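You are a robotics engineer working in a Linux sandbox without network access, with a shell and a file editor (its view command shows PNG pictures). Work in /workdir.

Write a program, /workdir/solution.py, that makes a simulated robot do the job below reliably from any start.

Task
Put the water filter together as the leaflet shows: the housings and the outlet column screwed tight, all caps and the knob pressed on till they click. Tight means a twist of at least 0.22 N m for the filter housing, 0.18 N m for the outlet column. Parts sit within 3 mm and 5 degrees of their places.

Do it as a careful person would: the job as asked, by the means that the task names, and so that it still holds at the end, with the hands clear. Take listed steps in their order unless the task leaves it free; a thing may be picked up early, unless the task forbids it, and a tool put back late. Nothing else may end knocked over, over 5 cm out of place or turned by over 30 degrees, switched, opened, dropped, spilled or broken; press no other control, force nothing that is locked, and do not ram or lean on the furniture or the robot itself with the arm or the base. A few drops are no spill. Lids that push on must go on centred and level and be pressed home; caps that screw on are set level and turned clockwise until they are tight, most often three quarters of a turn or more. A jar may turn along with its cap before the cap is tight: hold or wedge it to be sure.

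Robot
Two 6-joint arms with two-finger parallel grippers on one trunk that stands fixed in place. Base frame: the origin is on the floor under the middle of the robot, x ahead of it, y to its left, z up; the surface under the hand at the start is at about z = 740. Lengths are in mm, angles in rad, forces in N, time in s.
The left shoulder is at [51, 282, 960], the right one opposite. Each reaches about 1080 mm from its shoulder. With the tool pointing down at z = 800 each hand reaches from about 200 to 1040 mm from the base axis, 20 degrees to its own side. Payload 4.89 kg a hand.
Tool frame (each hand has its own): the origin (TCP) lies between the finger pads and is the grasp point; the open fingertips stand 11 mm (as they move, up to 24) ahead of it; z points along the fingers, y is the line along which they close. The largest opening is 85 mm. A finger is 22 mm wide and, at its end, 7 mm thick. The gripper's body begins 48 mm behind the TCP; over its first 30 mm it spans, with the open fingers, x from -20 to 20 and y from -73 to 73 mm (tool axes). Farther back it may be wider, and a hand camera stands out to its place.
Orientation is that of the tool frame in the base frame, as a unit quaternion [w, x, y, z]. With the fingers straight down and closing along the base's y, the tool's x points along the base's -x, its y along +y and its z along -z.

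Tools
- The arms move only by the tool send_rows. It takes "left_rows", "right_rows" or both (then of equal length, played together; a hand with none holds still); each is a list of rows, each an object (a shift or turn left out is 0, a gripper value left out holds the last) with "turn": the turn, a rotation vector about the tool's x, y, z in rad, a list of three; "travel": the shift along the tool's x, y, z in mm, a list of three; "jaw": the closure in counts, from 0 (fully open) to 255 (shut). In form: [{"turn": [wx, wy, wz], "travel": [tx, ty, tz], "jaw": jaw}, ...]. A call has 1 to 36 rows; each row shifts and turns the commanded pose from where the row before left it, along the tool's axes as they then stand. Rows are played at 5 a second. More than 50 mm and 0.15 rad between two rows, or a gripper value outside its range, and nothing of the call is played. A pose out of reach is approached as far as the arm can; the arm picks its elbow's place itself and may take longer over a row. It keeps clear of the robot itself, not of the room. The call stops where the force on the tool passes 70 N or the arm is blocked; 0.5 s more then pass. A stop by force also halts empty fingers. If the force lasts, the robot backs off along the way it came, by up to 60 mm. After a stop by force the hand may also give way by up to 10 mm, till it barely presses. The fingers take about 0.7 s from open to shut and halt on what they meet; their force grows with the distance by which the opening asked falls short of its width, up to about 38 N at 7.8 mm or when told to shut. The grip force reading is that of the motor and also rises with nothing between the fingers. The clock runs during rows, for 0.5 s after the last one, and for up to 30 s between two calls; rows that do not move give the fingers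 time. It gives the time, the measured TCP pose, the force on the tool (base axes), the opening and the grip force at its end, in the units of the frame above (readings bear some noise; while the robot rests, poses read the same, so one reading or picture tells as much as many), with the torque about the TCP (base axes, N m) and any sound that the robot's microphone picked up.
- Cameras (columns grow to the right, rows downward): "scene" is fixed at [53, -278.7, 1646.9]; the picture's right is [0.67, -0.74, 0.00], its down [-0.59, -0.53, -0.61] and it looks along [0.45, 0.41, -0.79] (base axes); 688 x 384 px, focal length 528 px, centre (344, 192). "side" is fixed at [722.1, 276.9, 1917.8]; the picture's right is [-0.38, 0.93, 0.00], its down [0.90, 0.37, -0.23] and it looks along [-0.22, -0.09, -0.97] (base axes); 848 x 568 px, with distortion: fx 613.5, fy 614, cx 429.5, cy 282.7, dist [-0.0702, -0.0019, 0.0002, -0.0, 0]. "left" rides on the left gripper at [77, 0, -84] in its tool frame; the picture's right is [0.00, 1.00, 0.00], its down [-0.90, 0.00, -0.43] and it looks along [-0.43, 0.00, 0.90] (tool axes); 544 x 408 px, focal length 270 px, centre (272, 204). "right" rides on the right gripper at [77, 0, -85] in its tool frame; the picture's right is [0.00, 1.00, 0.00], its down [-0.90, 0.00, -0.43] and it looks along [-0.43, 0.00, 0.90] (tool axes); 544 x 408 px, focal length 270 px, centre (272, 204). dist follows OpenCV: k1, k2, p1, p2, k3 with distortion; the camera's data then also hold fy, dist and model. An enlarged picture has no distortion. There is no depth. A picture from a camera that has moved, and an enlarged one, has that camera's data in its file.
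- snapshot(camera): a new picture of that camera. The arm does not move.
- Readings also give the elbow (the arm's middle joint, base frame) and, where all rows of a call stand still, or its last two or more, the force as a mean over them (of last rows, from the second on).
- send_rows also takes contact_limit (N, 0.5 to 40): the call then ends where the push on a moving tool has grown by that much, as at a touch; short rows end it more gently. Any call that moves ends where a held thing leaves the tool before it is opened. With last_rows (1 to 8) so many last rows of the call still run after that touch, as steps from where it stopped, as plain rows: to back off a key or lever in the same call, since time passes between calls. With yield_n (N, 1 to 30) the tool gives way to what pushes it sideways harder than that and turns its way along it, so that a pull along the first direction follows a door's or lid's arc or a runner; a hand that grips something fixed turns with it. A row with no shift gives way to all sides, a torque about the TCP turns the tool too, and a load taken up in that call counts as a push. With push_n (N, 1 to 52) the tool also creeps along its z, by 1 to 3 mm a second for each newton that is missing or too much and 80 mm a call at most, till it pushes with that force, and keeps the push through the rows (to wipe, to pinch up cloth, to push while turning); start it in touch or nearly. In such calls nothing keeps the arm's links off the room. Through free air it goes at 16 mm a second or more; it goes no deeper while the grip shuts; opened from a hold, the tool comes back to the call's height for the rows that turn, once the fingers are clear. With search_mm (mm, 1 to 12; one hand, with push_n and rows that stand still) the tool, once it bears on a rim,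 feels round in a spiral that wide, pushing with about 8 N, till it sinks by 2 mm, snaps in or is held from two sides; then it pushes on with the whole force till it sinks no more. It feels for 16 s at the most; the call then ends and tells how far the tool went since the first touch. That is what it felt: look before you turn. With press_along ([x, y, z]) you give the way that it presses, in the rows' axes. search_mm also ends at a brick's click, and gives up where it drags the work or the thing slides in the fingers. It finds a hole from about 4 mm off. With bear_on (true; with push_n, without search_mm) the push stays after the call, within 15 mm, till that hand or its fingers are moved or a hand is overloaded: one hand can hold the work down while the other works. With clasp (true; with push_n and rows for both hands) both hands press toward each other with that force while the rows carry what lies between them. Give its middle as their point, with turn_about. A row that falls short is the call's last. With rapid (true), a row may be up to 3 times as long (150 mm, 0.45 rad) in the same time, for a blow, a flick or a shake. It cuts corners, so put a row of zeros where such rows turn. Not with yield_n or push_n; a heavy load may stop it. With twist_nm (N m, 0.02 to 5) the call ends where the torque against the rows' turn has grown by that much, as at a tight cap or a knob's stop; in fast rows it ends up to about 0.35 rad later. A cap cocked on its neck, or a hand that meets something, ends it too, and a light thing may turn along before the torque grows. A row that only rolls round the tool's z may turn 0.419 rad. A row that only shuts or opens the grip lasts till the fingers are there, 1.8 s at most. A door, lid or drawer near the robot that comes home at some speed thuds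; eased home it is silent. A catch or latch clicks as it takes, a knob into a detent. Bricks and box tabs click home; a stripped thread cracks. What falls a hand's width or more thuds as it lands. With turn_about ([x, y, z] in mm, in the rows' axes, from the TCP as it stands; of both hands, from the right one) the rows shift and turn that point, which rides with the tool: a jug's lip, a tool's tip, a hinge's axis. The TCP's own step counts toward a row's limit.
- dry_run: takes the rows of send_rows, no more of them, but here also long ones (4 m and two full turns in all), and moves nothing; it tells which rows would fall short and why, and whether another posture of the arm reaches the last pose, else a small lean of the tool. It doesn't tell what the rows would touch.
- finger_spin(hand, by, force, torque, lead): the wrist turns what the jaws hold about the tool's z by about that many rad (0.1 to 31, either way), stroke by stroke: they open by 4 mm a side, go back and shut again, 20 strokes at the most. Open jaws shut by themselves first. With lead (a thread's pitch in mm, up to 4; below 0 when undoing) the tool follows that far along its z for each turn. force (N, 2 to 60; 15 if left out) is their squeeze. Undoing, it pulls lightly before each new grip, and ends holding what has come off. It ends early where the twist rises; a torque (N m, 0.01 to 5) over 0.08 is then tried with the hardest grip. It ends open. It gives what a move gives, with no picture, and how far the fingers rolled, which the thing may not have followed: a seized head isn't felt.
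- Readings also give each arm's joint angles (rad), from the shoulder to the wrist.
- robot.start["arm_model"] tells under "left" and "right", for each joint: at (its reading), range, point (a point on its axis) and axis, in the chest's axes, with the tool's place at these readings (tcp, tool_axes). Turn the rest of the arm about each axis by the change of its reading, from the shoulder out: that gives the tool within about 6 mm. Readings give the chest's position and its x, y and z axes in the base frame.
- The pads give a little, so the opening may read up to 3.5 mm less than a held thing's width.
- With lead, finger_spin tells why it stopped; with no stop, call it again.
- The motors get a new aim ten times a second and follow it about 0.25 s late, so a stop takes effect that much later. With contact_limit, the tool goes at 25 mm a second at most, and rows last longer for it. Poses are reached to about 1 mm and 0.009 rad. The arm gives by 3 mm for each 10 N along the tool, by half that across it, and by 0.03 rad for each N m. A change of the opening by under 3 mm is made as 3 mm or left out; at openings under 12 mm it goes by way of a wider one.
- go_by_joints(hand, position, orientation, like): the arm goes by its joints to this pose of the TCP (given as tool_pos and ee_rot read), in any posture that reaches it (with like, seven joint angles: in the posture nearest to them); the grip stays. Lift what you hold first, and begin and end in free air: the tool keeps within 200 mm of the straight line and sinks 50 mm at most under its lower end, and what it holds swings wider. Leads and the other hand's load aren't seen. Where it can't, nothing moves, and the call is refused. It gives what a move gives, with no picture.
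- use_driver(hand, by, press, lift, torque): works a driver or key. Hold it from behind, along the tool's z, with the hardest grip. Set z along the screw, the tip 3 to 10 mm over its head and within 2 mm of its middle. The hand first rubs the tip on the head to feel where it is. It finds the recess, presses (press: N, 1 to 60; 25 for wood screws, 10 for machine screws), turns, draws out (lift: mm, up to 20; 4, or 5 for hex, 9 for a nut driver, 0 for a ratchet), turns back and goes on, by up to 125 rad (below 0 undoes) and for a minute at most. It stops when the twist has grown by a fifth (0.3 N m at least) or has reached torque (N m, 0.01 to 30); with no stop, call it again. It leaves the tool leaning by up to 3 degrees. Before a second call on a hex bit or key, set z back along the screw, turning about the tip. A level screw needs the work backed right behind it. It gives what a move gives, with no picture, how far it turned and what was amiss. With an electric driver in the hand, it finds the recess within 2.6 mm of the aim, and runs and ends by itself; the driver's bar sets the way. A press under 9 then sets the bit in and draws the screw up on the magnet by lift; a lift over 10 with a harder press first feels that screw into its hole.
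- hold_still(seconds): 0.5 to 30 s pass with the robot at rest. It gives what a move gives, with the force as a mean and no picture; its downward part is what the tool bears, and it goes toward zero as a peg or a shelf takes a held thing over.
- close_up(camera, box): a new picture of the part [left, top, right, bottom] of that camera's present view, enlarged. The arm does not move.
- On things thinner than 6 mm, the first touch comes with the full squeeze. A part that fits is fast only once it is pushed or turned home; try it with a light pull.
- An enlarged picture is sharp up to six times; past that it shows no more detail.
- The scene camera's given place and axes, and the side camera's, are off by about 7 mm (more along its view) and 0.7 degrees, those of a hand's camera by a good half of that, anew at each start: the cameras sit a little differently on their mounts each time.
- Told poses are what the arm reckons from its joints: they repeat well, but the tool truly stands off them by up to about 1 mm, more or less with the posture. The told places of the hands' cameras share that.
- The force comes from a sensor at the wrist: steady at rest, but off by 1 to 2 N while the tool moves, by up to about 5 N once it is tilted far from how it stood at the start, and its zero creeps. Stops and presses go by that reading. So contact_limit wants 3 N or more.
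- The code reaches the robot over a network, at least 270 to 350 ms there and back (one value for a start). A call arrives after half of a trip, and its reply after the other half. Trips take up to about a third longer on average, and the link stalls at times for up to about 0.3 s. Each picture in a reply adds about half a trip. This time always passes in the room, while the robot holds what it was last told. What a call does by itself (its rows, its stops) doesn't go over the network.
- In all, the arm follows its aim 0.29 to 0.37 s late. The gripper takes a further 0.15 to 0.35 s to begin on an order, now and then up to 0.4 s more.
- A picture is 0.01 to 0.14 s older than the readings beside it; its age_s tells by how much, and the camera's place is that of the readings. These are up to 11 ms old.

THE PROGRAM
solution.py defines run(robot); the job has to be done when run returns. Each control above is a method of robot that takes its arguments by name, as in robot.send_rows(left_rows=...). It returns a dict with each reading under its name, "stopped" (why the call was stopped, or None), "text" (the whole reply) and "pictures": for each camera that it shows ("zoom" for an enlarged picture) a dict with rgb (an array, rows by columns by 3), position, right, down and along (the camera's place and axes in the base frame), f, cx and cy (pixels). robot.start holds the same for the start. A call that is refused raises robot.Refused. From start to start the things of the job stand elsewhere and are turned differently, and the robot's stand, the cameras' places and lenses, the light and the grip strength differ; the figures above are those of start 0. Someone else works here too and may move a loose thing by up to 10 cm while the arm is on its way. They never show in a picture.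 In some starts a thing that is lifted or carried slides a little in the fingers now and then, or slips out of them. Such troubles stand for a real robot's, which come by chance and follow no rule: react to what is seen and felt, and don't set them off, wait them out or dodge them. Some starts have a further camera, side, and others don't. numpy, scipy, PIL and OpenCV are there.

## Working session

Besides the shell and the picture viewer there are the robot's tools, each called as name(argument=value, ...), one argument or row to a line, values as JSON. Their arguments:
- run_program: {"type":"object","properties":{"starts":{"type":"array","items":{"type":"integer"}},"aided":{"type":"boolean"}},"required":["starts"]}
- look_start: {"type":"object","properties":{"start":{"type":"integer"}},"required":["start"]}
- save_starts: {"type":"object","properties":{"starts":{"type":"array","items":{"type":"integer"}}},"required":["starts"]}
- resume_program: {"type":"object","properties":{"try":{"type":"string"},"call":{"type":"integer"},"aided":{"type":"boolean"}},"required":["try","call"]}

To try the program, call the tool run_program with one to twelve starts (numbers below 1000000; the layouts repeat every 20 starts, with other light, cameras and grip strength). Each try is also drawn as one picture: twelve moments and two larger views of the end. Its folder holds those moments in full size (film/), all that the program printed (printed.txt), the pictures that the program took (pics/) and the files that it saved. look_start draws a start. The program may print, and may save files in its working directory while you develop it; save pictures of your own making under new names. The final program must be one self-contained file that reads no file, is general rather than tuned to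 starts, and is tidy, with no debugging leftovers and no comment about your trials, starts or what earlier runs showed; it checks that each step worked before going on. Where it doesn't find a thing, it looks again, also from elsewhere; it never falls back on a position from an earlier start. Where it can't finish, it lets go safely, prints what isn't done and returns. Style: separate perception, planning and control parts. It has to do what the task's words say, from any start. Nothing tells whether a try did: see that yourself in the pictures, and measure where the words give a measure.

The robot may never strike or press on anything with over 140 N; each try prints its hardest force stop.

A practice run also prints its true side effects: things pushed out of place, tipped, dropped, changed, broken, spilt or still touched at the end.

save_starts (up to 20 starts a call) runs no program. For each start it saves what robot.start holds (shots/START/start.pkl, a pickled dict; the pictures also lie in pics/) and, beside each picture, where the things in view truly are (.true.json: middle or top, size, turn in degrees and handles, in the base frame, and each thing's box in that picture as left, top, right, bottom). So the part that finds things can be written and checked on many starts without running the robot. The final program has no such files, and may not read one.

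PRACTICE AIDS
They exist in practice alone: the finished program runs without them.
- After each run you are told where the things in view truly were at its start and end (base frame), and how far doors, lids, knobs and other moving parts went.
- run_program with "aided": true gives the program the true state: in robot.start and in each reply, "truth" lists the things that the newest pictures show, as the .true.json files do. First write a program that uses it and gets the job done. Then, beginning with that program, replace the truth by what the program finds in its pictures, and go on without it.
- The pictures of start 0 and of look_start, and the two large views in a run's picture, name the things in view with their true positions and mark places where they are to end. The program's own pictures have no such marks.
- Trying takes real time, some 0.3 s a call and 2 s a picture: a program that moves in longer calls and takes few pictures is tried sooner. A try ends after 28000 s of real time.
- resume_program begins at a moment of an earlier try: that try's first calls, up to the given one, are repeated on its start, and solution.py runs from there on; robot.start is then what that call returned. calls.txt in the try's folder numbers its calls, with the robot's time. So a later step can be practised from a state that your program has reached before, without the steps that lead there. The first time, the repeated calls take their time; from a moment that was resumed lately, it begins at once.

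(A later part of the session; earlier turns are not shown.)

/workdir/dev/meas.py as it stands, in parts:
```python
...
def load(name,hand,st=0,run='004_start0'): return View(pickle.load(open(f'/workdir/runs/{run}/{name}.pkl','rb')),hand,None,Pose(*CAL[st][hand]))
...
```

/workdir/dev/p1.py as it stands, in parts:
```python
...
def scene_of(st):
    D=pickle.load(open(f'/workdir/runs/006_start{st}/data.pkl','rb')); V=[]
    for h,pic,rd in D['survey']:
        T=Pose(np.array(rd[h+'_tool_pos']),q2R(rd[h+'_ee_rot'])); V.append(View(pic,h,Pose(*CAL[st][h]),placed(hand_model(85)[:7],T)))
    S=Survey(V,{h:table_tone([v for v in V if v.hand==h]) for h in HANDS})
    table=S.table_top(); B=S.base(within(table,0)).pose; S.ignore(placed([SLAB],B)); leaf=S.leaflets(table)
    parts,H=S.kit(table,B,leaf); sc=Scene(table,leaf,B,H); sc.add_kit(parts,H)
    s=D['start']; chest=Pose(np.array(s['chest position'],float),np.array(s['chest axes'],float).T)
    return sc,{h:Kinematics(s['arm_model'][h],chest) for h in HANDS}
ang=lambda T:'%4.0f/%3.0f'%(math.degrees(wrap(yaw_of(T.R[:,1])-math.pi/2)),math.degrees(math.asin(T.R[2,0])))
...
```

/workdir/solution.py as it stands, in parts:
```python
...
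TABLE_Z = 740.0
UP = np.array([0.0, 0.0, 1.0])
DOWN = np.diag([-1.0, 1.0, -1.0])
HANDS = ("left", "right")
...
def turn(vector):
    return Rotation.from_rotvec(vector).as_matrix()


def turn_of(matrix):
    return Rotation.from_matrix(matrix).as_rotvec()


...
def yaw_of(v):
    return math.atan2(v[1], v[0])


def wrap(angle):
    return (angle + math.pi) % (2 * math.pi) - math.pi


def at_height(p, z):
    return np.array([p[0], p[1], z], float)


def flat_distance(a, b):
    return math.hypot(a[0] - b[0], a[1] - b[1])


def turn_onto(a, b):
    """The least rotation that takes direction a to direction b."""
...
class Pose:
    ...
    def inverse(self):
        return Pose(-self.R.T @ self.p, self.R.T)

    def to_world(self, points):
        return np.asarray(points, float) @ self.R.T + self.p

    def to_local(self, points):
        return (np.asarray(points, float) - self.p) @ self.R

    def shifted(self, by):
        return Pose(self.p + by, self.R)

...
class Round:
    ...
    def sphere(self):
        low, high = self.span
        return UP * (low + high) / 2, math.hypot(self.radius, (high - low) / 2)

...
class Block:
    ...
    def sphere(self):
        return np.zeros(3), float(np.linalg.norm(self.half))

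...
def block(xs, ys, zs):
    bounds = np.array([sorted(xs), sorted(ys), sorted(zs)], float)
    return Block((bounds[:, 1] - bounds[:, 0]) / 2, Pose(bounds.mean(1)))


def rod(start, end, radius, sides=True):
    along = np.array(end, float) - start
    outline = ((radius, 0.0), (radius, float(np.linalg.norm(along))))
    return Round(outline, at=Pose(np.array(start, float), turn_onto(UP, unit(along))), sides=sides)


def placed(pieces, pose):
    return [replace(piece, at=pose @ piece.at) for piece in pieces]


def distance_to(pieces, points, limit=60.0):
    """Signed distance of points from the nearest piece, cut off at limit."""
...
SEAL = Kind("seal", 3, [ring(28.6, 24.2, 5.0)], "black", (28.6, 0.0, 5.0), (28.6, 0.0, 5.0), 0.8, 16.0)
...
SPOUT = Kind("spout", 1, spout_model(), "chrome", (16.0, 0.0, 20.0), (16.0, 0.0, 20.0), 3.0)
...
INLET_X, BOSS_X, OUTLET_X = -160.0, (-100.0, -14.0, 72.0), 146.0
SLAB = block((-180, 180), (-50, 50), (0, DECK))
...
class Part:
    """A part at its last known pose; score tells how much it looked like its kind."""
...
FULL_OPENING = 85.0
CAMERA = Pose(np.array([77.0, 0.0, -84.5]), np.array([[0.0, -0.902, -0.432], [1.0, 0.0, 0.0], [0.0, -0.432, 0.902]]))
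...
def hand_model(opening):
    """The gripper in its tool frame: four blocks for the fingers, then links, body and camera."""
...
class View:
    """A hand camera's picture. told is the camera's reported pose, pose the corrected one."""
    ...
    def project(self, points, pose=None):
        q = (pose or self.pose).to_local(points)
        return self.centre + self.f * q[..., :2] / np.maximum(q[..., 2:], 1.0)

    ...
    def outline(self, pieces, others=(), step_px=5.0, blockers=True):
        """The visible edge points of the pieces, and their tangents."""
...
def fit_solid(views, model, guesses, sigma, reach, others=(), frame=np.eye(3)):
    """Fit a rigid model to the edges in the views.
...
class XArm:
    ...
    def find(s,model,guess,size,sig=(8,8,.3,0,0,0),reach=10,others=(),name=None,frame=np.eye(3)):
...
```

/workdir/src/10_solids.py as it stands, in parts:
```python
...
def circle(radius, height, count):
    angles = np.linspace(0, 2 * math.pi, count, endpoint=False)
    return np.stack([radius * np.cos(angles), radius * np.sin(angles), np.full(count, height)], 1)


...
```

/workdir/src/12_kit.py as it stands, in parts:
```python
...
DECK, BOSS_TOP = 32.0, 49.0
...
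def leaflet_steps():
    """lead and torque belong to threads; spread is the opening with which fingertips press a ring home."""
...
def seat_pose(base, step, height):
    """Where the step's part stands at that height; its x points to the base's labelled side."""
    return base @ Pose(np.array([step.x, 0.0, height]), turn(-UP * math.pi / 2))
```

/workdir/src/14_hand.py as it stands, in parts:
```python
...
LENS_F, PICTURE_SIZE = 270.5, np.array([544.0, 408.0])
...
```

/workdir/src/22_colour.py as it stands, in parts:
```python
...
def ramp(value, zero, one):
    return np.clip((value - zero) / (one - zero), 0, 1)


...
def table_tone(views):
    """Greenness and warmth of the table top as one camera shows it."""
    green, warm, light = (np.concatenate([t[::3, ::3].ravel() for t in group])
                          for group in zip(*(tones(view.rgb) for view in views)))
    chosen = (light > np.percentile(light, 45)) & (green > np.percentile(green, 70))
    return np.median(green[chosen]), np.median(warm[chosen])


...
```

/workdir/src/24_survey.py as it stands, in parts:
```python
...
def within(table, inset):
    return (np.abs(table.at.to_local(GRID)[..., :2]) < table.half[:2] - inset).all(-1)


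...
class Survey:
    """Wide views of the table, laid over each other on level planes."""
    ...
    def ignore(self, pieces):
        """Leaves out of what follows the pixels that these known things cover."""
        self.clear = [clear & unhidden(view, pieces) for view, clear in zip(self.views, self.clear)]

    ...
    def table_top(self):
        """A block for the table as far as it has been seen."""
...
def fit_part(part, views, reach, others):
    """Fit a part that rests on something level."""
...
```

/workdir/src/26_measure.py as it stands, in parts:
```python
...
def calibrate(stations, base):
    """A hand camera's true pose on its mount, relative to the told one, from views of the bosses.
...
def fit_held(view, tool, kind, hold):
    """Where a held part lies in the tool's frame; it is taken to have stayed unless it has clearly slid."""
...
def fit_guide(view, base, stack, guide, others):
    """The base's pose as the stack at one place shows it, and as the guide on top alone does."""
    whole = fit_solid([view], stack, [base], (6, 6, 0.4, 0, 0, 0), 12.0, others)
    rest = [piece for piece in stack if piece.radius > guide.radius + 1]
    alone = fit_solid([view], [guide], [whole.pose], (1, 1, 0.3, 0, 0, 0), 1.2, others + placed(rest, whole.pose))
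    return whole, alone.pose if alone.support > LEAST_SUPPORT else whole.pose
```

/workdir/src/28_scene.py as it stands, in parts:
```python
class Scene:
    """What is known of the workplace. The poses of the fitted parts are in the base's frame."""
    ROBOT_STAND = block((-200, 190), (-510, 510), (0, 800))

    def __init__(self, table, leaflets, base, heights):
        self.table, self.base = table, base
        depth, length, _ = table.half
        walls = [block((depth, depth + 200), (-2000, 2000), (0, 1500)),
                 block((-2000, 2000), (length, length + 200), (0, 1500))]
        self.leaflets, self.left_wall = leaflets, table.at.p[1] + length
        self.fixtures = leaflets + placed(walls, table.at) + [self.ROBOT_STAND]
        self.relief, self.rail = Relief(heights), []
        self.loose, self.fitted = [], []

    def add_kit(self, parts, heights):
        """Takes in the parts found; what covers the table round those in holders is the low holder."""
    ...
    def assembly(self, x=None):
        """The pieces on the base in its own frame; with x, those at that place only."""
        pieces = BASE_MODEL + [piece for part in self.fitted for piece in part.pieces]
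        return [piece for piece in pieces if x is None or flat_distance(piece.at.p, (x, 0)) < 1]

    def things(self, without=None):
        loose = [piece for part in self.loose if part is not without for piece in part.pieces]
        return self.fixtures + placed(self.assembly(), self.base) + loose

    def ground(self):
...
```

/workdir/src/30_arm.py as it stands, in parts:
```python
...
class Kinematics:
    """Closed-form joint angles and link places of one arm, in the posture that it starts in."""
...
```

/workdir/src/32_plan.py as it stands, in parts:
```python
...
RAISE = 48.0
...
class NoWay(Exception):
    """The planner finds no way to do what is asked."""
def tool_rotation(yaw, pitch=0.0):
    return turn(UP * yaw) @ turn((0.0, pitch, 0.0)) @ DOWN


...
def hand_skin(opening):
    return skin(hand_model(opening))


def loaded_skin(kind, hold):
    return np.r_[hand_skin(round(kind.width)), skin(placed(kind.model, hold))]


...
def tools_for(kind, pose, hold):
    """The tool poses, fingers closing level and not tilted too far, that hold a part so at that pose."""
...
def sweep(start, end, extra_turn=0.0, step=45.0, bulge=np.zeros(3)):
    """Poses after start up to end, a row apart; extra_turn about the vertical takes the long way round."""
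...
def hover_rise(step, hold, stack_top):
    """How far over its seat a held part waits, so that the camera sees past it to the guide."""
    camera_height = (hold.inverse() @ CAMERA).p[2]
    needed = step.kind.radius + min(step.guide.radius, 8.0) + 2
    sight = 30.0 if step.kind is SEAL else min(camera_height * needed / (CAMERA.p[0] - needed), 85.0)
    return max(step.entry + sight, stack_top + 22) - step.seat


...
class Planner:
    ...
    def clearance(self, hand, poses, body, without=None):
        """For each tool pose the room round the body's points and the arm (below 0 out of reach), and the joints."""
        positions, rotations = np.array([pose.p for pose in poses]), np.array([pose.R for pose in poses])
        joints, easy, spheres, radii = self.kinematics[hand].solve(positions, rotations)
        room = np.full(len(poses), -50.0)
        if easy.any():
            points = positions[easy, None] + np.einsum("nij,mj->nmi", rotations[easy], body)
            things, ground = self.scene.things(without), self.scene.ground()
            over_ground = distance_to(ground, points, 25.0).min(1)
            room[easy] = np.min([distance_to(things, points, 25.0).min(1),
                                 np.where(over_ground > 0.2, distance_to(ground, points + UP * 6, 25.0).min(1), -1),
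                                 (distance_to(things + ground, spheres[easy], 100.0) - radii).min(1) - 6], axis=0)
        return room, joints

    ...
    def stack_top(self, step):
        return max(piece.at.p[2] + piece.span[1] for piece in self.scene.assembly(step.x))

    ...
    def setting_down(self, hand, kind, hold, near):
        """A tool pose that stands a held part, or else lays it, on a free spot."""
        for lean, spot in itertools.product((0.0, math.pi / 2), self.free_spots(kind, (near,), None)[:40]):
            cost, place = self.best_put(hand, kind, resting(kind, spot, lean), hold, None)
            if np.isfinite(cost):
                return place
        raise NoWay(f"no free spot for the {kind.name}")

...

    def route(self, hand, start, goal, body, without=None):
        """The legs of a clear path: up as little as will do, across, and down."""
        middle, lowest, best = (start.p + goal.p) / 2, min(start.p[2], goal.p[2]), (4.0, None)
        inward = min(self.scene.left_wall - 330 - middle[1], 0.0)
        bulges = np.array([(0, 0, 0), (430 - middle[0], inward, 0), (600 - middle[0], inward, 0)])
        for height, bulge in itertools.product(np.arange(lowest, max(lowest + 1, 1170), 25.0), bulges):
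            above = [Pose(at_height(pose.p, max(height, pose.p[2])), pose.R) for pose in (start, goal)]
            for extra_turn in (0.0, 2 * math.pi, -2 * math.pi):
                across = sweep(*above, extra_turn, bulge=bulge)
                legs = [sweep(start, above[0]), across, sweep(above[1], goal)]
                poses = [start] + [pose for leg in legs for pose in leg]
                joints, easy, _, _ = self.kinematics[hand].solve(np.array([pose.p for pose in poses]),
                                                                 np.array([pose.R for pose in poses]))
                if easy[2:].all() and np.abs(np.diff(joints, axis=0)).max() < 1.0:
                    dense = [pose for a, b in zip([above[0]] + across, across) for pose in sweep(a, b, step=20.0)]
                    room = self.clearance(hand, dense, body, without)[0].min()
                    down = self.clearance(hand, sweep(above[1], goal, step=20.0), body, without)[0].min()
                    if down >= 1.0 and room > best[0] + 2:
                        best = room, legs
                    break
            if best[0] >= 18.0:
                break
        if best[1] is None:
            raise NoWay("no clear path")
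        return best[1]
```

```bash
cd /workdir; python3 - <<'E'
s=open('/workdir/src/28_scene.py').read()
s=s.replace('''    ROBOT_STAND = block((-200, 190), (-510, 510), (0, 800))
''','''    ROBOT_STAND = [block((-200, 165), (-510, 510), (0, 799))] + [
        rod((51, side * 282, 799), (51, side * 282, 1030), 76.0) for side in (-1, 1)]
''').replace('+ [self.ROBOT_STAND]','+ self.ROBOT_STAND')
open('/workdir/src/28_scene.py','w').write(s)
s=open('/workdir/src/32_plan.py').read()
s=s.replace('min(start.p[2], goal.p[2]), (4.0, None)','min(start.p[2], goal.p[2]), (-1.0, None)')
s=s.replace('''                                 (distance_to(things + ground, spheres[easy], 100.0) - radii).min(1) - 6], axis=0)''','''                                 (distance_to(room_solids, spheres[easy], 100.0) - radii).min(1) - 6], axis=0)''')
s=s.replace('''            over_ground = distance_to(ground, points, 25.0).min(1)
            room[easy] = np.min([distance_to(things, points, 25.0).min(1),''','''            over_ground, room_solids = distance_to(ground, points, 25.0).min(1), things + ground
            room[easy] = np.min([distance_to(things + self.scene.ROBOT_STAND, points, 25.0).min(1),''')
open('/workdir/src/32_plan.py','w').write(s)
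s=open('/workdir/src/28_scene.py').read()
s=s.replace(' + self.ROBOT_STAND','')
open('/workdir/src/28_scene.py','w').write(s)
E
cat > src/40_control.py <<'E'


# ======================================================================================
# Control: one arm
# ======================================================================================

MOST_ROWS = 36
STILL = {"travel": [0.0, 0.0, 0.0]}


class Setback(Exception):
    """Something went otherwise than planned; the step can be tried again."""


class Arm:
    """Moves one hand. aim is the pose last commanded, pose the one measured; load is (kind, hold)."""

    def __init__(self, robot, hand):
        self.robot, self.hand = robot, hand
        self.correction, self.load, self.heard = Pose(np.zeros(3)), None, ""
        self.note(robot.start)
        self.aim, self.asked_opening = self.pose, self.opening

    def note(self, reply):
        w, x, y, z = reply[f"{self.hand}_ee_rot"]
        self.pose = Pose(np.array(reply[f"{self.hand}_tool_pos"], float), Rotation.from_quat([x, y, z, w]).as_matrix())
        self.opening, self.grip = reply[f"{self.hand}_opening"], reply[f"{self.hand}_grasp_force"]
        self.stopped = reply["stopped"]
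        self.heard += str(reply.get("heard") or "")

    def jaw(self, opening):
        self.asked_opening = opening
        return round(255 * (1 - min(opening, FULL_OPENING) / FULL_OPENING))

    def play(self, rows, **options):
        for first in range(0, len(rows), MOST_ROWS):
            self.note(self.robot.send_rows(**{f"{self.hand}_rows": rows[first:first + MOST_ROWS]}, **options))
            if self.stopped:
                break

    def follow(self, legs, opening=None, **options):
        """Goes along lists of poses, pausing between them; tells whether it got to the end."""
        rows = []
        for leg in legs:
            if np.linalg.norm(leg[-1].p - self.aim.p) < 0.02 and np.allclose(leg[-1].R, self.aim.R, atol=2e-4):
                continue
            rows += [STILL] * bool(rows)
            for pose in leg:
                change, self.aim = self.aim.inverse() @ pose, pose
                rows.append({"travel": change.p.tolist(), "turn": turn_of(change.R).tolist()})
        if opening is not None and opening != self.asked_opening:
            rows = [dict((rows or [STILL])[0], jaw=self.jaw(opening))] + rows[1:]
        if not rows:
            return True
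        self.play(rows, **options)
        error = self.aim.inverse() @ self.pose
        arrived = not self.stopped and np.linalg.norm(error.p) < 8 and np.linalg.norm(turn_of(error.R)) < 0.05
        if not arrived:
            self.aim = self.pose
        return arrived

    def move(self, goal, pace=30.0):
        if not self.follow([sweep(self.aim, goal, step=pace)]):
            raise Setback(f"the {self.hand} arm was held up: {self.stopped or 'it fell short'}")

    def rise(self, by, pace=20.0):
        self.move(self.aim.shifted(UP * by), pace)

    def lower(self, by, limit=7.0, pace=3.0):
        """Goes down gently until something is touched; tells whether that happened."""
        return not self.follow([sweep(self.aim, self.aim.shifted(-UP * by), step=pace)], contact_limit=limit)

    def settle(self, goal, point=np.zeros(3)):
        """Corrects the aim until a point of the tool's frame stands over where it does at the goal."""
        for _ in range(5):
            error, twist = goal.to_world(point) - self.pose.to_world(point), turn_of(goal.R @ self.pose.R.T)
            if math.hypot(*error[:2]) < 0.3 and abs(error[2]) < 1.2 and np.linalg.norm(twist) < 0.012:
                break
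            gain = 0.7 if np.linalg.norm(error) < 1.5 else 1.0
            rotation = turn(0.8 * twist * (np.linalg.norm(twist) >= 0.012)) @ self.aim.R
            self.move(Pose(self.aim.to_world(point) + gain * error - rotation @ point, rotation))

    def push(self, force, seconds, **options):
        """Pushes straight down with that force."""
        self.play([STILL] * round(5 * seconds), push_n=force, press_along=(-self.aim.R[2]).tolist(), **options)
        self.aim = self.pose

    def set_opening(self, opening):
        self.play([{"jaw": self.jaw(opening)}])

    def spin(self, by, lead, torque):
        """Screws in what the fingers are round; tells whether the twist rose to the torque."""
        self.note(self.robot.finger_spin(hand=self.hand, by=by, force=25, torque=torque, lead=lead))
        self.aim, self.asked_opening = self.pose, self.opening
        return "twist" in (self.stopped or "")

    def look(self, point=None, size=None):
        """A view from the hand's camera: the whole of it, or enlarged to size mm round a point."""
        if point is None:
            picture = self.robot.snapshot(camera=self.hand)["pictures"][self.hand]
        else:
            q = (self.pose @ CAMERA @ self.correction).to_local(point)
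            half = PICTURE_SIZE / 2 * np.clip(LENS_F * size / q[2] / PICTURE_SIZE[1], 0.17, 1.0)
            middle = np.clip(PICTURE_SIZE / 2 + LENS_F * q[:2] / q[2], half, PICTURE_SIZE - half)
            box = np.r_[middle - half, middle + half].tolist()
            picture = self.robot.close_up(camera=self.hand, box=box)["pictures"]["zoom"]
        return View(picture, self.hand, self.correction, placed(hand_model(self.opening + 1)[:7], self.pose))

    @property
    def carried(self):
        kind, hold = self.load
        return Part(kind, self.pose @ hold)
E
cat > src/50_job.py <<'E'


# ======================================================================================
# Control: the job
# ======================================================================================

SURVEY_Z = 1100.0
SURVEY_PITCH = 0.12
MOST_ATTEMPTS = 9
SNAP_FORCE = 36.0


class Job:
    def __init__(self, robot):
        self.arms = {hand: Arm(robot, hand) for hand in HANDS}
        chest = Pose(np.array(robot.start["chest position"], float), np.array(robot.start["chest axes"], float).T)
        self.kinematics = {hand: Kinematics(robot.start["arm_model"][hand], chest) for hand in HANDS}
        self.scene = self.planner = self.tone = self.busy = None
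        self.last_seen, self.mistaken = {}, []

    # ---- getting about ----

    def travel(self, arm, goal, opening=None, without=None):
        widest = round(max(arm.opening, opening or 0.0))
        body = loaded_skin(*arm.load) if arm.load else hand_skin(widest)
        if not arm.follow(self.planner.route(arm.hand, arm.aim, goal, body, without), opening):
            raise Setback(f"the {arm.hand} arm was held up: {arm.stopped or 'it fell short'}")

    def park(self, arm):
        y = min(520.0, self.scene.left_wall - 230) if arm.hand == "left" else -480.0
        self.travel(arm, Pose(np.array([330.0, y, SURVEY_Z]), DOWN))

    def use(self, hand):
        """The arm of that hand, once the other is out of its way."""
        if self.busy not in (None, hand):
            self.park(self.arms[self.busy])
        self.busy = hand
        return self.arms[hand]

    # ---- finding things ----

    def overview(self):
        """Wide views of the whole table, from high over it."""
        def view_from(arm, x, y, roll=0.0):
            arm.move(Pose(np.array([x, y, SURVEY_Z]), turn((roll, 0, 0)) @ tool_rotation(0, SURVEY_PITCH)), 45.0)
            return arm.look()

        left, right = self.arms.values()
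        views = [view_from(right, x, y) for x, y in ((380, -80), (600, -80), (600, -330), (380, -330))]
        inner = [view_from(left, x, 200) for x in (600, 380)]
        table = Survey(inner, {"left": table_tone(inner)}).table_top()
        y = min(480.0, table.at.p[1] + table.half[1] - 200)
        return views + inner + [view_from(left, x, y, 0.2) for x in (380, 600)]

    def calibration_views(self, arm):
        """Close views of the boss nearest to the arm, with the wrist turned, from two heights."""
        shoulder = self.kinematics[arm.hand].points[0]
        bosses = [self.scene.base.to_world((x, 0, BOSS_TOP)) for x in BOSS_X]
        boss = bosses[1] if arm.hand == "left" else min(bosses, key=lambda p: flat_distance(p, shoulder))
        stations = []
        for heights, yaws in (((960, 930), (-1.5, 0, 1.5)), ((860, 885, 905), (1.5, 0, -1.5))):
            options = [[Pose(at_height(boss, z), tool_rotation(yaw)) for yaw in yaws] for z in heights]
            options = [[pose for pose, room in zip(poses, self.planner.clearance(arm.hand, poses, hand_skin(85))[0])
                        if room > 12] for poses in options]
            views = []
            for pose in max(options, key=len):
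                self.travel(arm, pose)
                views += [arm.look(boss, size) for size in ((72, 200) if pose.p[2] > 920 else (72,))]
            stations.append(views)
        return stations

    def survey(self):
        """Finds the table and the base, calibrates the cameras on the base, then finds the parts."""
        views = self.overview()
        self.tone = {hand: table_tone([view for view in views if view.hand == hand]) for hand in HANDS}
        survey = Survey(views, self.tone)
        table = survey.table_top()
        fit = survey.base(within(table, 0))
        if fit is None or fit.support < LEAST_SUPPORT:
            raise NoWay("the filter's base is not to be seen")
        base = fit.pose
        survey.ignore(placed([SLAB], base))
        leaflets = survey.leaflets(table)
        self.scene = Scene(table, leaflets, base, survey.heights(table, leaflets + placed([SLAB], base)))
        self.planner, self.busy = Planner(self.scene, self.kinematics), "left"
        for hand in ("right", "left"):
            arm = self.use(hand)
            own = [view for view in views if view.hand == hand]
            arm.correction, base = calibrate(self.calibration_views(arm) + [[view] for view in own], base)
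            for view in own:
                view.pose = view.told @ arm.correction
        survey = Survey(views, self.tone)
        table = survey.table_top()
        survey.ignore(placed([SLAB], base))
        leaflets = survey.leaflets(table)
        parts, heights = survey.kit(table, base, leaflets)
        self.scene = self.planner.scene = Scene(table, leaflets, base, heights)
        self.scene.add_kit(parts, heights)

    def look_round(self, points):
        """Wide views of the table round the points, each by a hand that gets there."""
        views = []
        for point in points:
            for hand in sorted(HANDS, key=lambda h: (h == "left") == (point[1] < -120)):
                pose = self.planner.viewpoint(hand, point)
                if pose is not None:
                    with contextlib.suppress(NoWay):
                        arm = self.use(hand)
                        self.travel(arm, pose, FULL_OPENING)
                        views.append(arm.look())
                    break
        return views

    def search(self, kind):
        """Looks for a part that is not where it was: first round that place, then all over the table."""
        near, table = self.last_seen.get(kind, self.scene.base.p), self.scene.table
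        across = np.arange(self.scene.left_wall - 200, -450, -260)
        rounds = ([near + (dx, dy, 0) for dx, dy in ((70, 90), (-90, 0), (70, -90))],
                  [np.array([table.at.p[0] + dx, y, TABLE_Z]) for y in across for dx in (-170, 110)])
        views = []
        for points, reach in zip(rounds, (260.0, 2000.0)):
            views += self.look_round(points)
            if not views:
                continue
            survey, known = Survey(views, self.tone), self.scene.things()
            survey.ignore([piece for piece in known if piece not in self.scene.walls])
            expected = within(table, -10) * ramp(np.linalg.norm(GRID - at_height(near, TABLE_Z), axis=2), reach + 60, reach)
            expected *= np.where(self.scene.relief.heights > 45, 0.5, 1.0)
            found = [part for part in survey.find(kind, expected, known, fallen=True) if part.score > 0.12
                     and all(other.kind is not kind or flat_distance(other.middle, part.middle) > 12 for other in self.mistaken)]
            if found:
                self.scene.loose.append(found[0])
                return
        raise NoWay(f"the {kind.name} is not to be seen")

    def sight(self, arm, part):
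        """Measures a loose part from over it; one that is not there is struck off."""
        kind = part.kind
        centre = np.mean([piece.at.to_world(piece.sphere[0]) for piece in part.pieces], 0) if kind is SPOUT else part.middle
        view = arm.look(centre, 150 if kind is SPOUT else 1.1 * math.hypot(2 * kind.radius, kind.height) + 30)
        fit = fit_part(part, [view], 10.0, self.scene.things(part))
        if fit.support < LEAST_SUPPORT:
            self.scene.loose.remove(part)
            self.mistaken.append(part)
            self.last_seen[kind] = part.middle
            raise Setback(f"the {kind.name} is not where it was")
        part.pose = fit.pose

    def sight_load(self, arm):
        """Measures how the part lies in the fingers."""
        kind, hold = arm.load
        size = 150 if kind is SPOUT else math.hypot(2 * kind.radius, 0.7 * kind.height) + 22
        fit = fit_held(arm.look(arm.carried.middle, size), arm.pose, kind, hold)
        if fit.support < LEAST_SUPPORT or not self.grips(arm):
            raise Setback(f"the {kind.name} has slipped")
        arm.load = kind, fit.pose

    def sight_guide(self, arm, step):
        """The base's pose as the guide of this step shows it."""
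        for _ in range(2):
            base, stack = self.scene.base, self.scene.assembly(step.x)
            view = arm.look(seat_pose(base, step, step.entry).p, 2 * step.guide.radius + 50)
            others = arm.carried.pieces + placed([p for p in self.scene.assembly() if all(p is not q for q in stack)], base)
            whole, guide = fit_guide(view, base, stack, step.guide, others)
            if whole.support >= LEAST_SUPPORT and flat_distance(whole.pose.p, base.p) < 5:
                self.scene.base = Pose(at_height(whole.pose.p, TABLE_Z), base.R)
                return Pose(at_height(guide.p, TABLE_Z), base.R)
            self.find_base(arm)
        raise Setback("the base has moved")

    def find_base(self, arm):
        """Measures the base anew from where the hand is."""
        base, others = self.scene.base, arm.carried.pieces if arm.load else []
        guesses = [Pose(base.p, turn(UP * yaw) @ base.R) for yaw in np.linspace(-0.3, 0.3, 13)]
        fit = fit_solid([arm.look()], self.scene.assembly(), guesses, (30, 30, 0.3, 0, 0, 0.05), 30.0, others)
        if fit.support >= LEAST_SUPPORT:
            self.scene.base = Pose(at_height(fit.pose.p, TABLE_Z), fit.pose.R)

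    # ---- handling ----

    @staticmethod
    def grips(arm):
        kind = arm.load[0]
        return kind.width - 4.5 < arm.opening < kind.width + 3

    def take(self, transfer):
        """Picks the part up; tells False if it stands so far from where it was thought that a new plan is needed."""
        arm, part, kind = self.use(transfer.hand), transfer.part, transfer.part.kind
        self.travel(arm, transfer.pick.shifted(UP * RAISE), transfer.opening)
        self.sight(arm, part)
        pick = min(tools_for(kind, part.pose, transfer.hold), key=lambda tool: np.linalg.norm(tool.R - transfer.pick.R))
        if flat_distance(pick.p, transfer.pick.p) > 6:
            return False
        arm.move(pick.shifted(UP * RAISE))
        if arm.lower(RAISE, 10.0, 5.0) and arm.pose.p[2] > pick.p[2] + 2.5:
            arm.rise(RAISE)
            raise Setback(f"the fingers met something on the way to the {kind.name}")
        if np.abs(arm.pose.p - pick.p).max() > 1.0:
            arm.settle(pick)
        off = arm.pose.inverse() @ pick
        hold = Pose(off.p * (1, 0, 1), turn(turn_of(off.R) * (0, 1, 0))) @ transfer.hold
        arm.set_opening(kind.width - kind.squash if kind.squash else 0.0)
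        arm.load, arm.heard = (kind, hold), ""
        if not self.grips(arm):
            arm.load = None
            arm.set_opening(transfer.opening)
            arm.rise(RAISE)
            raise Setback(f"the fingers missed the {kind.name}")
        self.scene.loose.remove(part)
        self.last_seen[kind] = part.middle
        arm.rise(RAISE)
        return True

    def carry(self, arm, goal):
        start = arm.carried.middle
        try:
            self.travel(arm, goal)
        finally:
            self.last_seen[arm.load[0]] = (start + arm.carried.middle) / 2 if not arm.stopped else arm.carried.middle
        self.sight_load(arm)

    def release(self, arm, spare=11.0):
        kind, arm.load = arm.load[0], None
        arm.set_opening(kind.width + spare)

    def put_down(self, arm, place):
        """Stands or lays the held part on the table at a planned tool pose."""
        kind, planned = arm.load
        goal = place @ planned
        self.carry(arm, place.shifted(UP * RAISE))
        hold = arm.load[1]
        rotation = turn_onto(place.R @ hold.axis, goal.axis) @ place.R
        place = Pose(goal.p - rotation @ hold.p, rotation)
        arm.move(place.shifted(UP * RAISE))
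        arm.lower(RAISE - 10, 8.0, 5.0) or arm.lower(15.0, 5.0, 2.5)
        part = arm.carried
        if part.level > 8:
            arm.rise(RAISE)
            raise Setback(f"something is in the way of the {kind.name}")
        self.release(arm, 16.0)
        self.scene.loose.append(Part(kind, Pose(at_height(part.pose.p, goal.p[2]), goal.R)))
        arm.rise(RAISE + 20)

    def insert(self, arm, step, place):
        """Brings the held part onto its guide and down as far as it goes lightly; tells whether it went on."""
        hold = arm.load[1]
        seat = seat_pose(self.sight_guide(arm, step), step, step.entry + 4)
        rotation = seat.R @ hold.R.T if step.kind is SPOUT else turn_onto(place.R @ hold.axis, UP) @ place.R
        start = Pose(seat.p - rotation @ hold.p, rotation)
        arm.move(Pose(at_height(start.p, arm.aim.p[2]), rotation))
        if not arm.lower(arm.aim.p[2] - start.p[2], 8.0, 5.0):
            arm.settle(start, hold.p)
            arm.lower(start.p[2] - self.foot(arm) - TABLE_Z + self.foot(arm) * 0 if False else step.entry + 4 - step.rest + 3)
        depth = min((step.entry - step.rest) / 2, 6.0)
        if step.kind is SEAL:
            return abs(self.foot(arm) - step.rest) < 3.5
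        if step.entry - depth < self.foot(arm) < step.entry + 2.5 and not step.kind.is_ring:
            arm.push(10.0, 1.0, search_mm=3)
        elif step.fixing == "slide" and self.foot(arm) > step.seat + 2:
            arm.push(14.0, 1.0 + (self.foot(arm) - step.seat) / 14)
        return self.foot(arm) < (step.seat + 2.5 if step.fixing == "slide" else step.entry - depth)

    @staticmethod
    def foot(arm):
        return arm.carried.pose.p[2] - TABLE_Z

    def press(self, arm, step, force):
        """Presses on the part's top with the fingertips; tells how far over its seat the part then stands."""
        touch = self.planner.touch(arm.hand, step, arm.aim)
        self.travel(arm, touch.shifted(UP * 30), step.spread)
        arm.settle(touch.shifted(UP * 30))
        if arm.lower(36.0, 5.0) and force:
            arm.push(force, 2.0)
            arm.rise(6.0)
            arm.lower(16.0, 5.0, 2.0)
        height = arm.pose.p[2] - touch.p[2]
        arm.rise(30.0)
        return height

    def screw(self, arm, step):
        """Turns the part, which stands on its thread, until it is tight."""
        arm.load = None
        turns = (step.rest - step.seat + 1) / step.lead * 2 * math.pi
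        tight = any(arm.spin(by, step.lead, step.torque) for by in (min(turns, 30.0), 5.0, 5.0, 5.0))
        arm.rise(RAISE)
        height = self.press(arm, step, 0.0)
        if not tight or abs(height) > 2.5:
            raise NoWay(f"the {step.kind.name} does not screw home")

    def align_spout(self, arm, step, hold):
        """Turns the fitted spout until it points to the base's labelled side."""
        part = Part(SPOUT, seat_pose(self.scene.base, step, step.seat))
        for _ in range(3):
            seat = seat_pose(self.scene.base, step, step.seat)
            part.pose = fit_part(part, [arm.look(seat.to_world((36, 0, 20)), 150)], 3.0, self.scene.things()).pose
            if abs(wrap(yaw_of(part.pose.R[:, 0]) - yaw_of(seat.R[:, 0]))) < 0.04:
                return
            arm.move((part.pose @ hold.inverse()).shifted(UP * RAISE))
            arm.lower(RAISE, 10.0, 5.0)
            arm.set_opening(0.0)
            arm.move(Pose(part.pose.p, seat.R) @ hold.inverse())
            arm.set_opening(SPOUT.width + 11)
            arm.rise(RAISE)
            part.pose = seat

    def mount(self, arm, step, place):
        """Fixes the held part in its place and checks that it is home."""
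        kind = step.kind
        hover = place.shifted(UP * hover_rise(step, arm.load[1], self.planner.stack_top(step)))
        self.carry(arm, hover)
        for attempt in range(3):
            if self.insert(arm, step, place):
                break
            arm.move(Pose(at_height(arm.aim.p, hover.p[2]), arm.aim.R), 15.0)
            self.sight_load(arm)
        else:
            raise Setback(f"the {kind.name} does not go on")
        hold = arm.load[1]
        self.last_seen[kind] = arm.carried.middle
        if step.fixing == "screw":
            self.screw(arm, step)
        else:
            if step.fixing == "snap":
                arm.push(SNAP_FORCE, 2.4)
            self.release(arm, 8.0 if kind.aside else 11.0)
            arm.rise(RAISE)
        if kind is SPOUT:
            self.align_spout(arm, step, hold)
        if step.fixing in ("snap", "press"):
            height = self.press(arm, step, 12.0 if step.fixing == "press" else 0.0 if "snap" in arm.heard else 45.0)
            if abs(height) > 2.5:
                raise Setback(f"the {kind.name} is not home")
        self.scene.fitted.append(Part(kind, seat_pose(Pose(np.zeros(3)), step, step.seat)))

    def recover(self):
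        """Leaves the hand empty: a part that is still held is stood on a free spot."""
        arm = self.arms[self.busy]
        if arm.load and self.grips(arm):
            with contextlib.suppress(Setback):
                self.sight_load(arm)
                self.put_down(arm, self.planner.setting_down(arm.hand, *arm.load, arm.pose.p))
        if arm.load:
            self.release(arm)

    def do(self, step):
        for _ in range(MOST_ATTEMPTS):
            try:
                if not any(part.kind is step.kind for part in self.scene.loose):
                    self.search(step.kind)
                parts = [part for part in self.scene.loose if part.kind is step.kind]
                transfer = self.planner.transfer(step, parts, self.busy)
                if not self.take(transfer):
                    continue
                if not transfer.staged:
                    return self.mount(self.arms[transfer.hand], step, transfer.place)
                self.put_down(self.arms[transfer.hand], transfer.place)
            except Setback as setback:
                print(f"{setback}; trying again")
                self.recover()
        raise NoWay(f"the {step.kind.name} could not be fitted")

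    def withdraw(self):
        """Lets go of what is held and takes the hand clear of the work."""
        if self.planner is not None:
            with contextlib.suppress(Setback, NoWay):
                self.recover()
            with contextlib.suppress(Setback, NoWay):
                self.park(self.arms[self.busy])
E
cat > src/90_run.py <<'E'


def run(robot):
    job, steps = Job(robot), leaflet_steps()
    try:
        job.survey()
        while steps:
            job.do(steps[0])
            steps.pop(0)
        print("The filter is put together.")
    except (Setback, NoWay, robot.Refused) as trouble:
        print(f"Stopped: {trouble}. Not fitted: {', '.join(step.kind.name for step in steps)}.")
    job.withdraw()
E
python3 - <<'E'
s=open('/workdir/src/50_job.py').read()
s=s.replace("arm.lower(start.p[2] - self.foot(arm) - TABLE_Z + self.foot(arm) * 0 if False else step.entry + 4 - step.rest + 3)","arm.lower(step.entry + 4 - step.rest + 3)")
s=s.replace("[piece for piece in known if piece not in self.scene.walls]","self.scene.on_table()")
open('/workdir/src/50_job.py','w').write(s)
s=open('/workdir/src/28_scene.py').read()
s=s.replace("        self.fixtures = leaflets + placed(walls, table.at)\n","        self.walls = placed(walls, table.at)\n")
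s=s.replace('''    def things(self, without=None):
        loose = [piece for part in self.loose if part is not without for piece in part.pieces]
        return self.fixtures + placed(self.assembly(), self.base) + loose
''','''    def on_table(self, without=None):
        loose = [piece for part in self.loose if part is not without for piece in part.pieces]
        return self.leaflets + placed(self.assembly(), self.base) + loose

    def things(self, without=None):
        return self.walls + self.on_table(without)
''')
open('/workdir/src/28_scene.py','w').write(s)
s=open('/workdir/src/32_plan.py').read()
s=s.replace('''    def route(self''','''    def viewpoint(self, hand, point):
        """A tool pose from which the camera has a wide view of the table round the point, or None."""
        for back, z in ((0, 1030), (0, 1080), (70, 1030), (70, 1080), (150, 1030), (220, 1030)):
            position = (max(point[0] - back, 290), min(point[1], self.scene.left_wall - 210), z)
            pose = Pose(np.array(position, float), tool_rotation(0.0, 0.12 if back < 100 else 0.0))
            if self.clearance(hand, [pose], hand_skin(85))[0][0] > 15:
                return pose
        return None

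    def route(self''')
open('/workdir/src/32_plan.py','w').write(s)
E
cat > dev/log.py <<'E'


# ---------------- development logging (not part of the final program) ----------------
import pickle, time, traceback
np.set_printoptions(precision=2, suppress=True, linewidth=200)
_LOG = open("log.txt", "w"); _N = [0]; _JOB = [None]; _CLOCK = [0.0]; _CALLS = [0]; _T0 = time.time()
def _log(*a):
    print("c%d t%.0f" % (_CALLS[0], _CLOCK[0]), *a, file=_LOG); _LOG.flush()
def _shot(name, view, pieces, others=()):
    im = view.rgb.copy()
    for u in view.project(view.outline(pieces, others, 8)[0]):
        cv2.circle(im, tuple(np.round(u * 16).astype(int).tolist()), 14, (255, 0, 255), -1, cv2.LINE_AA, 4)
    _N[0] += 1; cv2.imwrite("v%03d_%s.jpg" % (_N[0], name.replace(" ", "_")), im[..., ::-1]); return "v%03d" % _N[0]
def _keep(name, *data):
    def plain(x):
        if isinstance(x, View): return ("View", dict(rgb=x.rgb, position=x.told.p, right=x.told.R[:, 0], down=x.told.R[:, 1], along=x.told.R[:, 2], f=x.f, cx=x.centre[0] + .5, cy=x.centre[1] + .5), x.hand, plain(x.told.inverse() @ x.pose), plain(x.hand_pieces))
        if isinstance(x, Kind): return ("Kind", x.name)
        if isinstance(x, (Pose, Round, Block, Part)): return (type(x).__name__, {k: plain(v) for k, v in x.__dict__.items()})
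        if isinstance(x, list): return [plain(y) for y in x]
        return x
    pickle.dump([plain(d) for d in data], open(name + ".pkl", "wb"))
class _Robot:
    def __init__(s, r): s.r = r; s.start = r.start; s.Refused = r.Refused
    def __getattr__(s, name):
        def call(**kw):
            _CALLS[0] += 1; rep = getattr(s.r, name)(**kw); _CLOCK[0] = rep.get("clock", _CLOCK[0])
            ex = {k: str(v)[:160] for k, v in rep.items() if not k.startswith(("left_", "right_", "chest", "stopped in")) and "joints allow" not in k and k not in ("text", "pictures", "clock", "truth", "arm_model", "stops so far") and v is not None}
            if "changed by as much" in ex.get("stopped", ""): ex["stopped"] = "touch"
            if ex or "push_n" in kw:
                h = kw.get("hand") or ("left" if "left_rows" in kw else "right")
                _log("     ", name, {k: v for k, v in kw.items() if "rows" not in k and k != "press_along"}, ex, rep.get(h + "_tool_pos"), "F", rep.get(h + "_ft_force"), "open", rep.get(h + "_opening"))
            return rep
        return call
def _wrap(owner, name, after):
    get = (lambda: owner[name]) if isinstance(owner, dict) else (lambda: getattr(owner, name))
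    f = get()
    def g(*a, **k):
        r = f(*a, **k); after(r, *a, **k); return r
    owner.__setitem__(name, g) if isinstance(owner, dict) else setattr(owner, name, g)
_ang = lambda T: "%.0f/%.0f" % (math.degrees(wrap(yaw_of(T.R[:, 1]) - math.pi / 2)), math.degrees(math.asin(T.R[2, 0])))
def _a_part(r, part, views, reach, others):
    if views[0].f > 280 or len(views) == 1 and reach != 6.0:
        n = _shot("part_" + part.kind.name, views[0], placed(part.kind.model, r.pose), others); _keep(n, part, views, reach, list(others))
        _log("   sight", n, r.pose.p, "d", r.pose.p - part.pose.p, "dyaw %.1f" % math.degrees(turn_of(r.pose.R @ part.pose.R.T)[2]), "sup %.2f scale %.3f" % (r.support, r.scale))
def _a_held(r, view, tool, kind, hold):
    n = _shot("held_" + kind.name, view, placed(kind.model, tool @ r.pose)); _keep(n, view, tool, kind, hold)
    _log("   held ", n, "d", r.pose.p - hold.p, "turn", np.degrees(turn_of(r.pose.R @ hold.R.T)), "sup %.2f scale %.3f" % (r.support, r.scale))
def _a_guide(r, view, base, stack, guide, others):
    n = _shot("guide", view, placed(stack, r[0].pose), others); _keep(n, view, base, stack, guide, others)
    _log("   guide", n, "d", r[0].pose.p - base.p, "alone", r[1].p - r[0].pose.p, "sup %.2f scale %.3f" % (r[0].support, r[0].scale))
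_wrap(globals(), "fit_part", _a_part); _wrap(globals(), "fit_held", _a_held); _wrap(globals(), "fit_guide", _a_guide)
_wrap(globals(), "calibrate", lambda r, st, b: _log("calibrated", [len(v) for v in st], r[0].p, np.degrees(turn_of(r[0].R)), r[1].p, "%.2f" % math.degrees(yaw_of(r[1].R[:, 0]))))
_wrap(Planner, "transfer", lambda T, s, step, *a: _log(step.kind.name, step.x, T.hand, "STAGE" if T.staged else "", T.pick.p.round(), _ang(T.pick), T.opening, "->", T.place.p.round(), _ang(T.place), "cost %.1f" % T.cost, "real %.0f" % (time.time() - _T0)))
_wrap(Job, "insert", lambda r, s, arm, step, place: _log("   insert", r, "foot %.1f" % s.foot(arm), "rest", step.rest))
_wrap(Job, "press", lambda r, s, arm, step, force: _log("   press %.1f" % r, force, arm.heard))
_wrap(Job, "take", lambda r, s, T: _log("   take", r, s.arms[T.hand].opening, s.arms[T.hand].grip))
_wrap(Job, "find_base", lambda r, s, arm: _log("   find_base", s.scene.base.p, "%.2f" % math.degrees(yaw_of(s.scene.base.R[:, 0]))))
_wrap(Job, "overview", lambda r, s: _keep("overview", r))
_wrap(Survey, "find", lambda r, s, kind, expected, known, fallen=False: (_log("   find", kind.name, [(p.middle.round().tolist(), round(p.pose.lean, 1), round(float(p.score), 2)) for p in r[:kind.count + 1 + 2 * fallen]]), fallen and _keep("search%d" % _CALLS[0], s.views, kind, known)))
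def _a_survey(r, s):
    sc = s.scene; _keep("scene", sc.table, sc.leaflets, sc.base, sc.relief.heights, sc.loose, {h: (a.correction.p, a.correction.R) for h, a in s.arms.items()}, s.tone)
_wrap(Job, "survey", _a_survey)
_print = print
def print(*a, **k):
    if "file" not in k: _log("PRINT", *a)
    _print(*a, **k)
_run = run
def run(robot):
    try: _run(_Robot(robot))
    except Exception: _log(traceback.format_exc()); raise
    _print("calls", _CALLS[0], "clock", _CLOCK[0], "real %.0f" % (time.time() - _T0))
E
cat > build.sh <<'E'
#!/bin/bash
# build.sh [dev files...] -> solution.py
cd /workdir; cat src/*.py "$@" > solution.py; python3 -m py_compile solution.py && wc -l solution.py
E
chmod +x build.sh; ./build.sh dev/log.py; python3 -m pyflakes solution.py 2>&1 | head
```

```text
1991 solution.py
python3.13: No module named pyflakes
```

run_program(
  starts=[0],
)

```text
start 0: the program ran to its end; ended at 456 s after 300 calls; force stops 0; side effects: none; picture: runs/022_start0/film.png
truly, at the start (base frame, mm): filter base middle [601.0, 201.0, 764.0], turned -93.0 degrees; housing seal middle [423.0, 315.0, 758.0], turned -91.0 degrees; riser pipe middle [580.0, -19.0, 798.0], turned -97.0 degrees; sediment cartridge middle [500.0, 402.0, 776.0], turned -151.0 degrees; housing seal middle [422.0, 227.0, 758.0], turned -91.0 degrees; riser pipe middle [625.0, -25.0, 798.0], turned -97.0 degrees; carbon cartridge middle [377.0, 402.0, 776.0], turned -26.0 degrees; housing seal middle [421.0, 139.0, 758.0], turned -91.0 degrees; riser pipe middle [669.0, -30.0, 798.0], turned -97.0 degrees; resin cartridge middle [655.0, 647.0, 776.0], turned 54.0 degrees; outlet washer middle [421.0, 72.0, 758.0], turned -91.0 degrees; filter spout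 middle [836.0, -128.0, 760.0], turned 60.0 degrees; retainer cap middle [695.0, 91.0, 748.0], turned -136.0 degrees; filter housing middle [408.0, 516.0, 769.0], turned -53.0 degrees; retainer cap middle [484.0, -5.0, 748.0], turned 131.0 degrees; filter housing middle [563.0, 621.0, 769.0], turned -74.0 degrees
truly, at the end (base frame, mm): filter base middle [610.0, 316.0, 764.0], turned -77.0 degrees; housing seal middle [423.0, 315.0, 758.0], turned -91.0 degrees; riser pipe middle [580.0, -19.0, 798.0], turned -97.0 degrees; sediment cartridge middle [500.0, 402.0, 776.0], turned -151.0 degrees; housing seal middle [422.0, 227.0, 758.0], turned -91.0 degrees; riser pipe middle [625.0, -25.0, 798.0], turned -97.0 degrees; carbon cartridge middle [377.0, 402.0, 776.0], turned -26.0 degrees; housing seal middle [421.0, 139.0, 758.0], turned -91.0 degrees; riser pipe middle [669.0, -30.0, 798.0], turned -97.0 degrees; resin cartridge middle [655.0, 647.0, 776.0], turned 54.0 degrees; outlet washer middle [421.0, 72.0, 758.0], turned -91.0 degrees; filter spout middle [836.0, -128.0, 760.0], turned 60.0 degrees; retainer cap middle [721.0, 27.0, 748.0], turned -91.0 degrees; filter housing middle [408.0, 516.0, 769.0], turned -53.0 degrees; retainer cap middle [484.0, -5.0, 748.0], turned 131.0 degrees; filter housing middle [563.0, 621.0, 769.0], turned -74.0 degrees
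the left arm was held up: it fell short; trying again
the base has moved; trying again
the base has moved; trying again
the base has moved; trying again
the base has moved; trying again
the base has moved; trying again
the base has moved; trying again
the base has moved; trying again
the base has moved; trying again
Stopped: the inlet cap could not be fitted. Not fitted: inlet cap, seal, seal, seal, riser pipe, riser pipe, riser pipe, sediment cartridge, carbon cartridge, resin cartridge, retainer cap, retainer cap, retainer cap, housing, housing, housing, outlet washer, outlet column, spout, knob.
calls 300 clock 456.2 real 868
```

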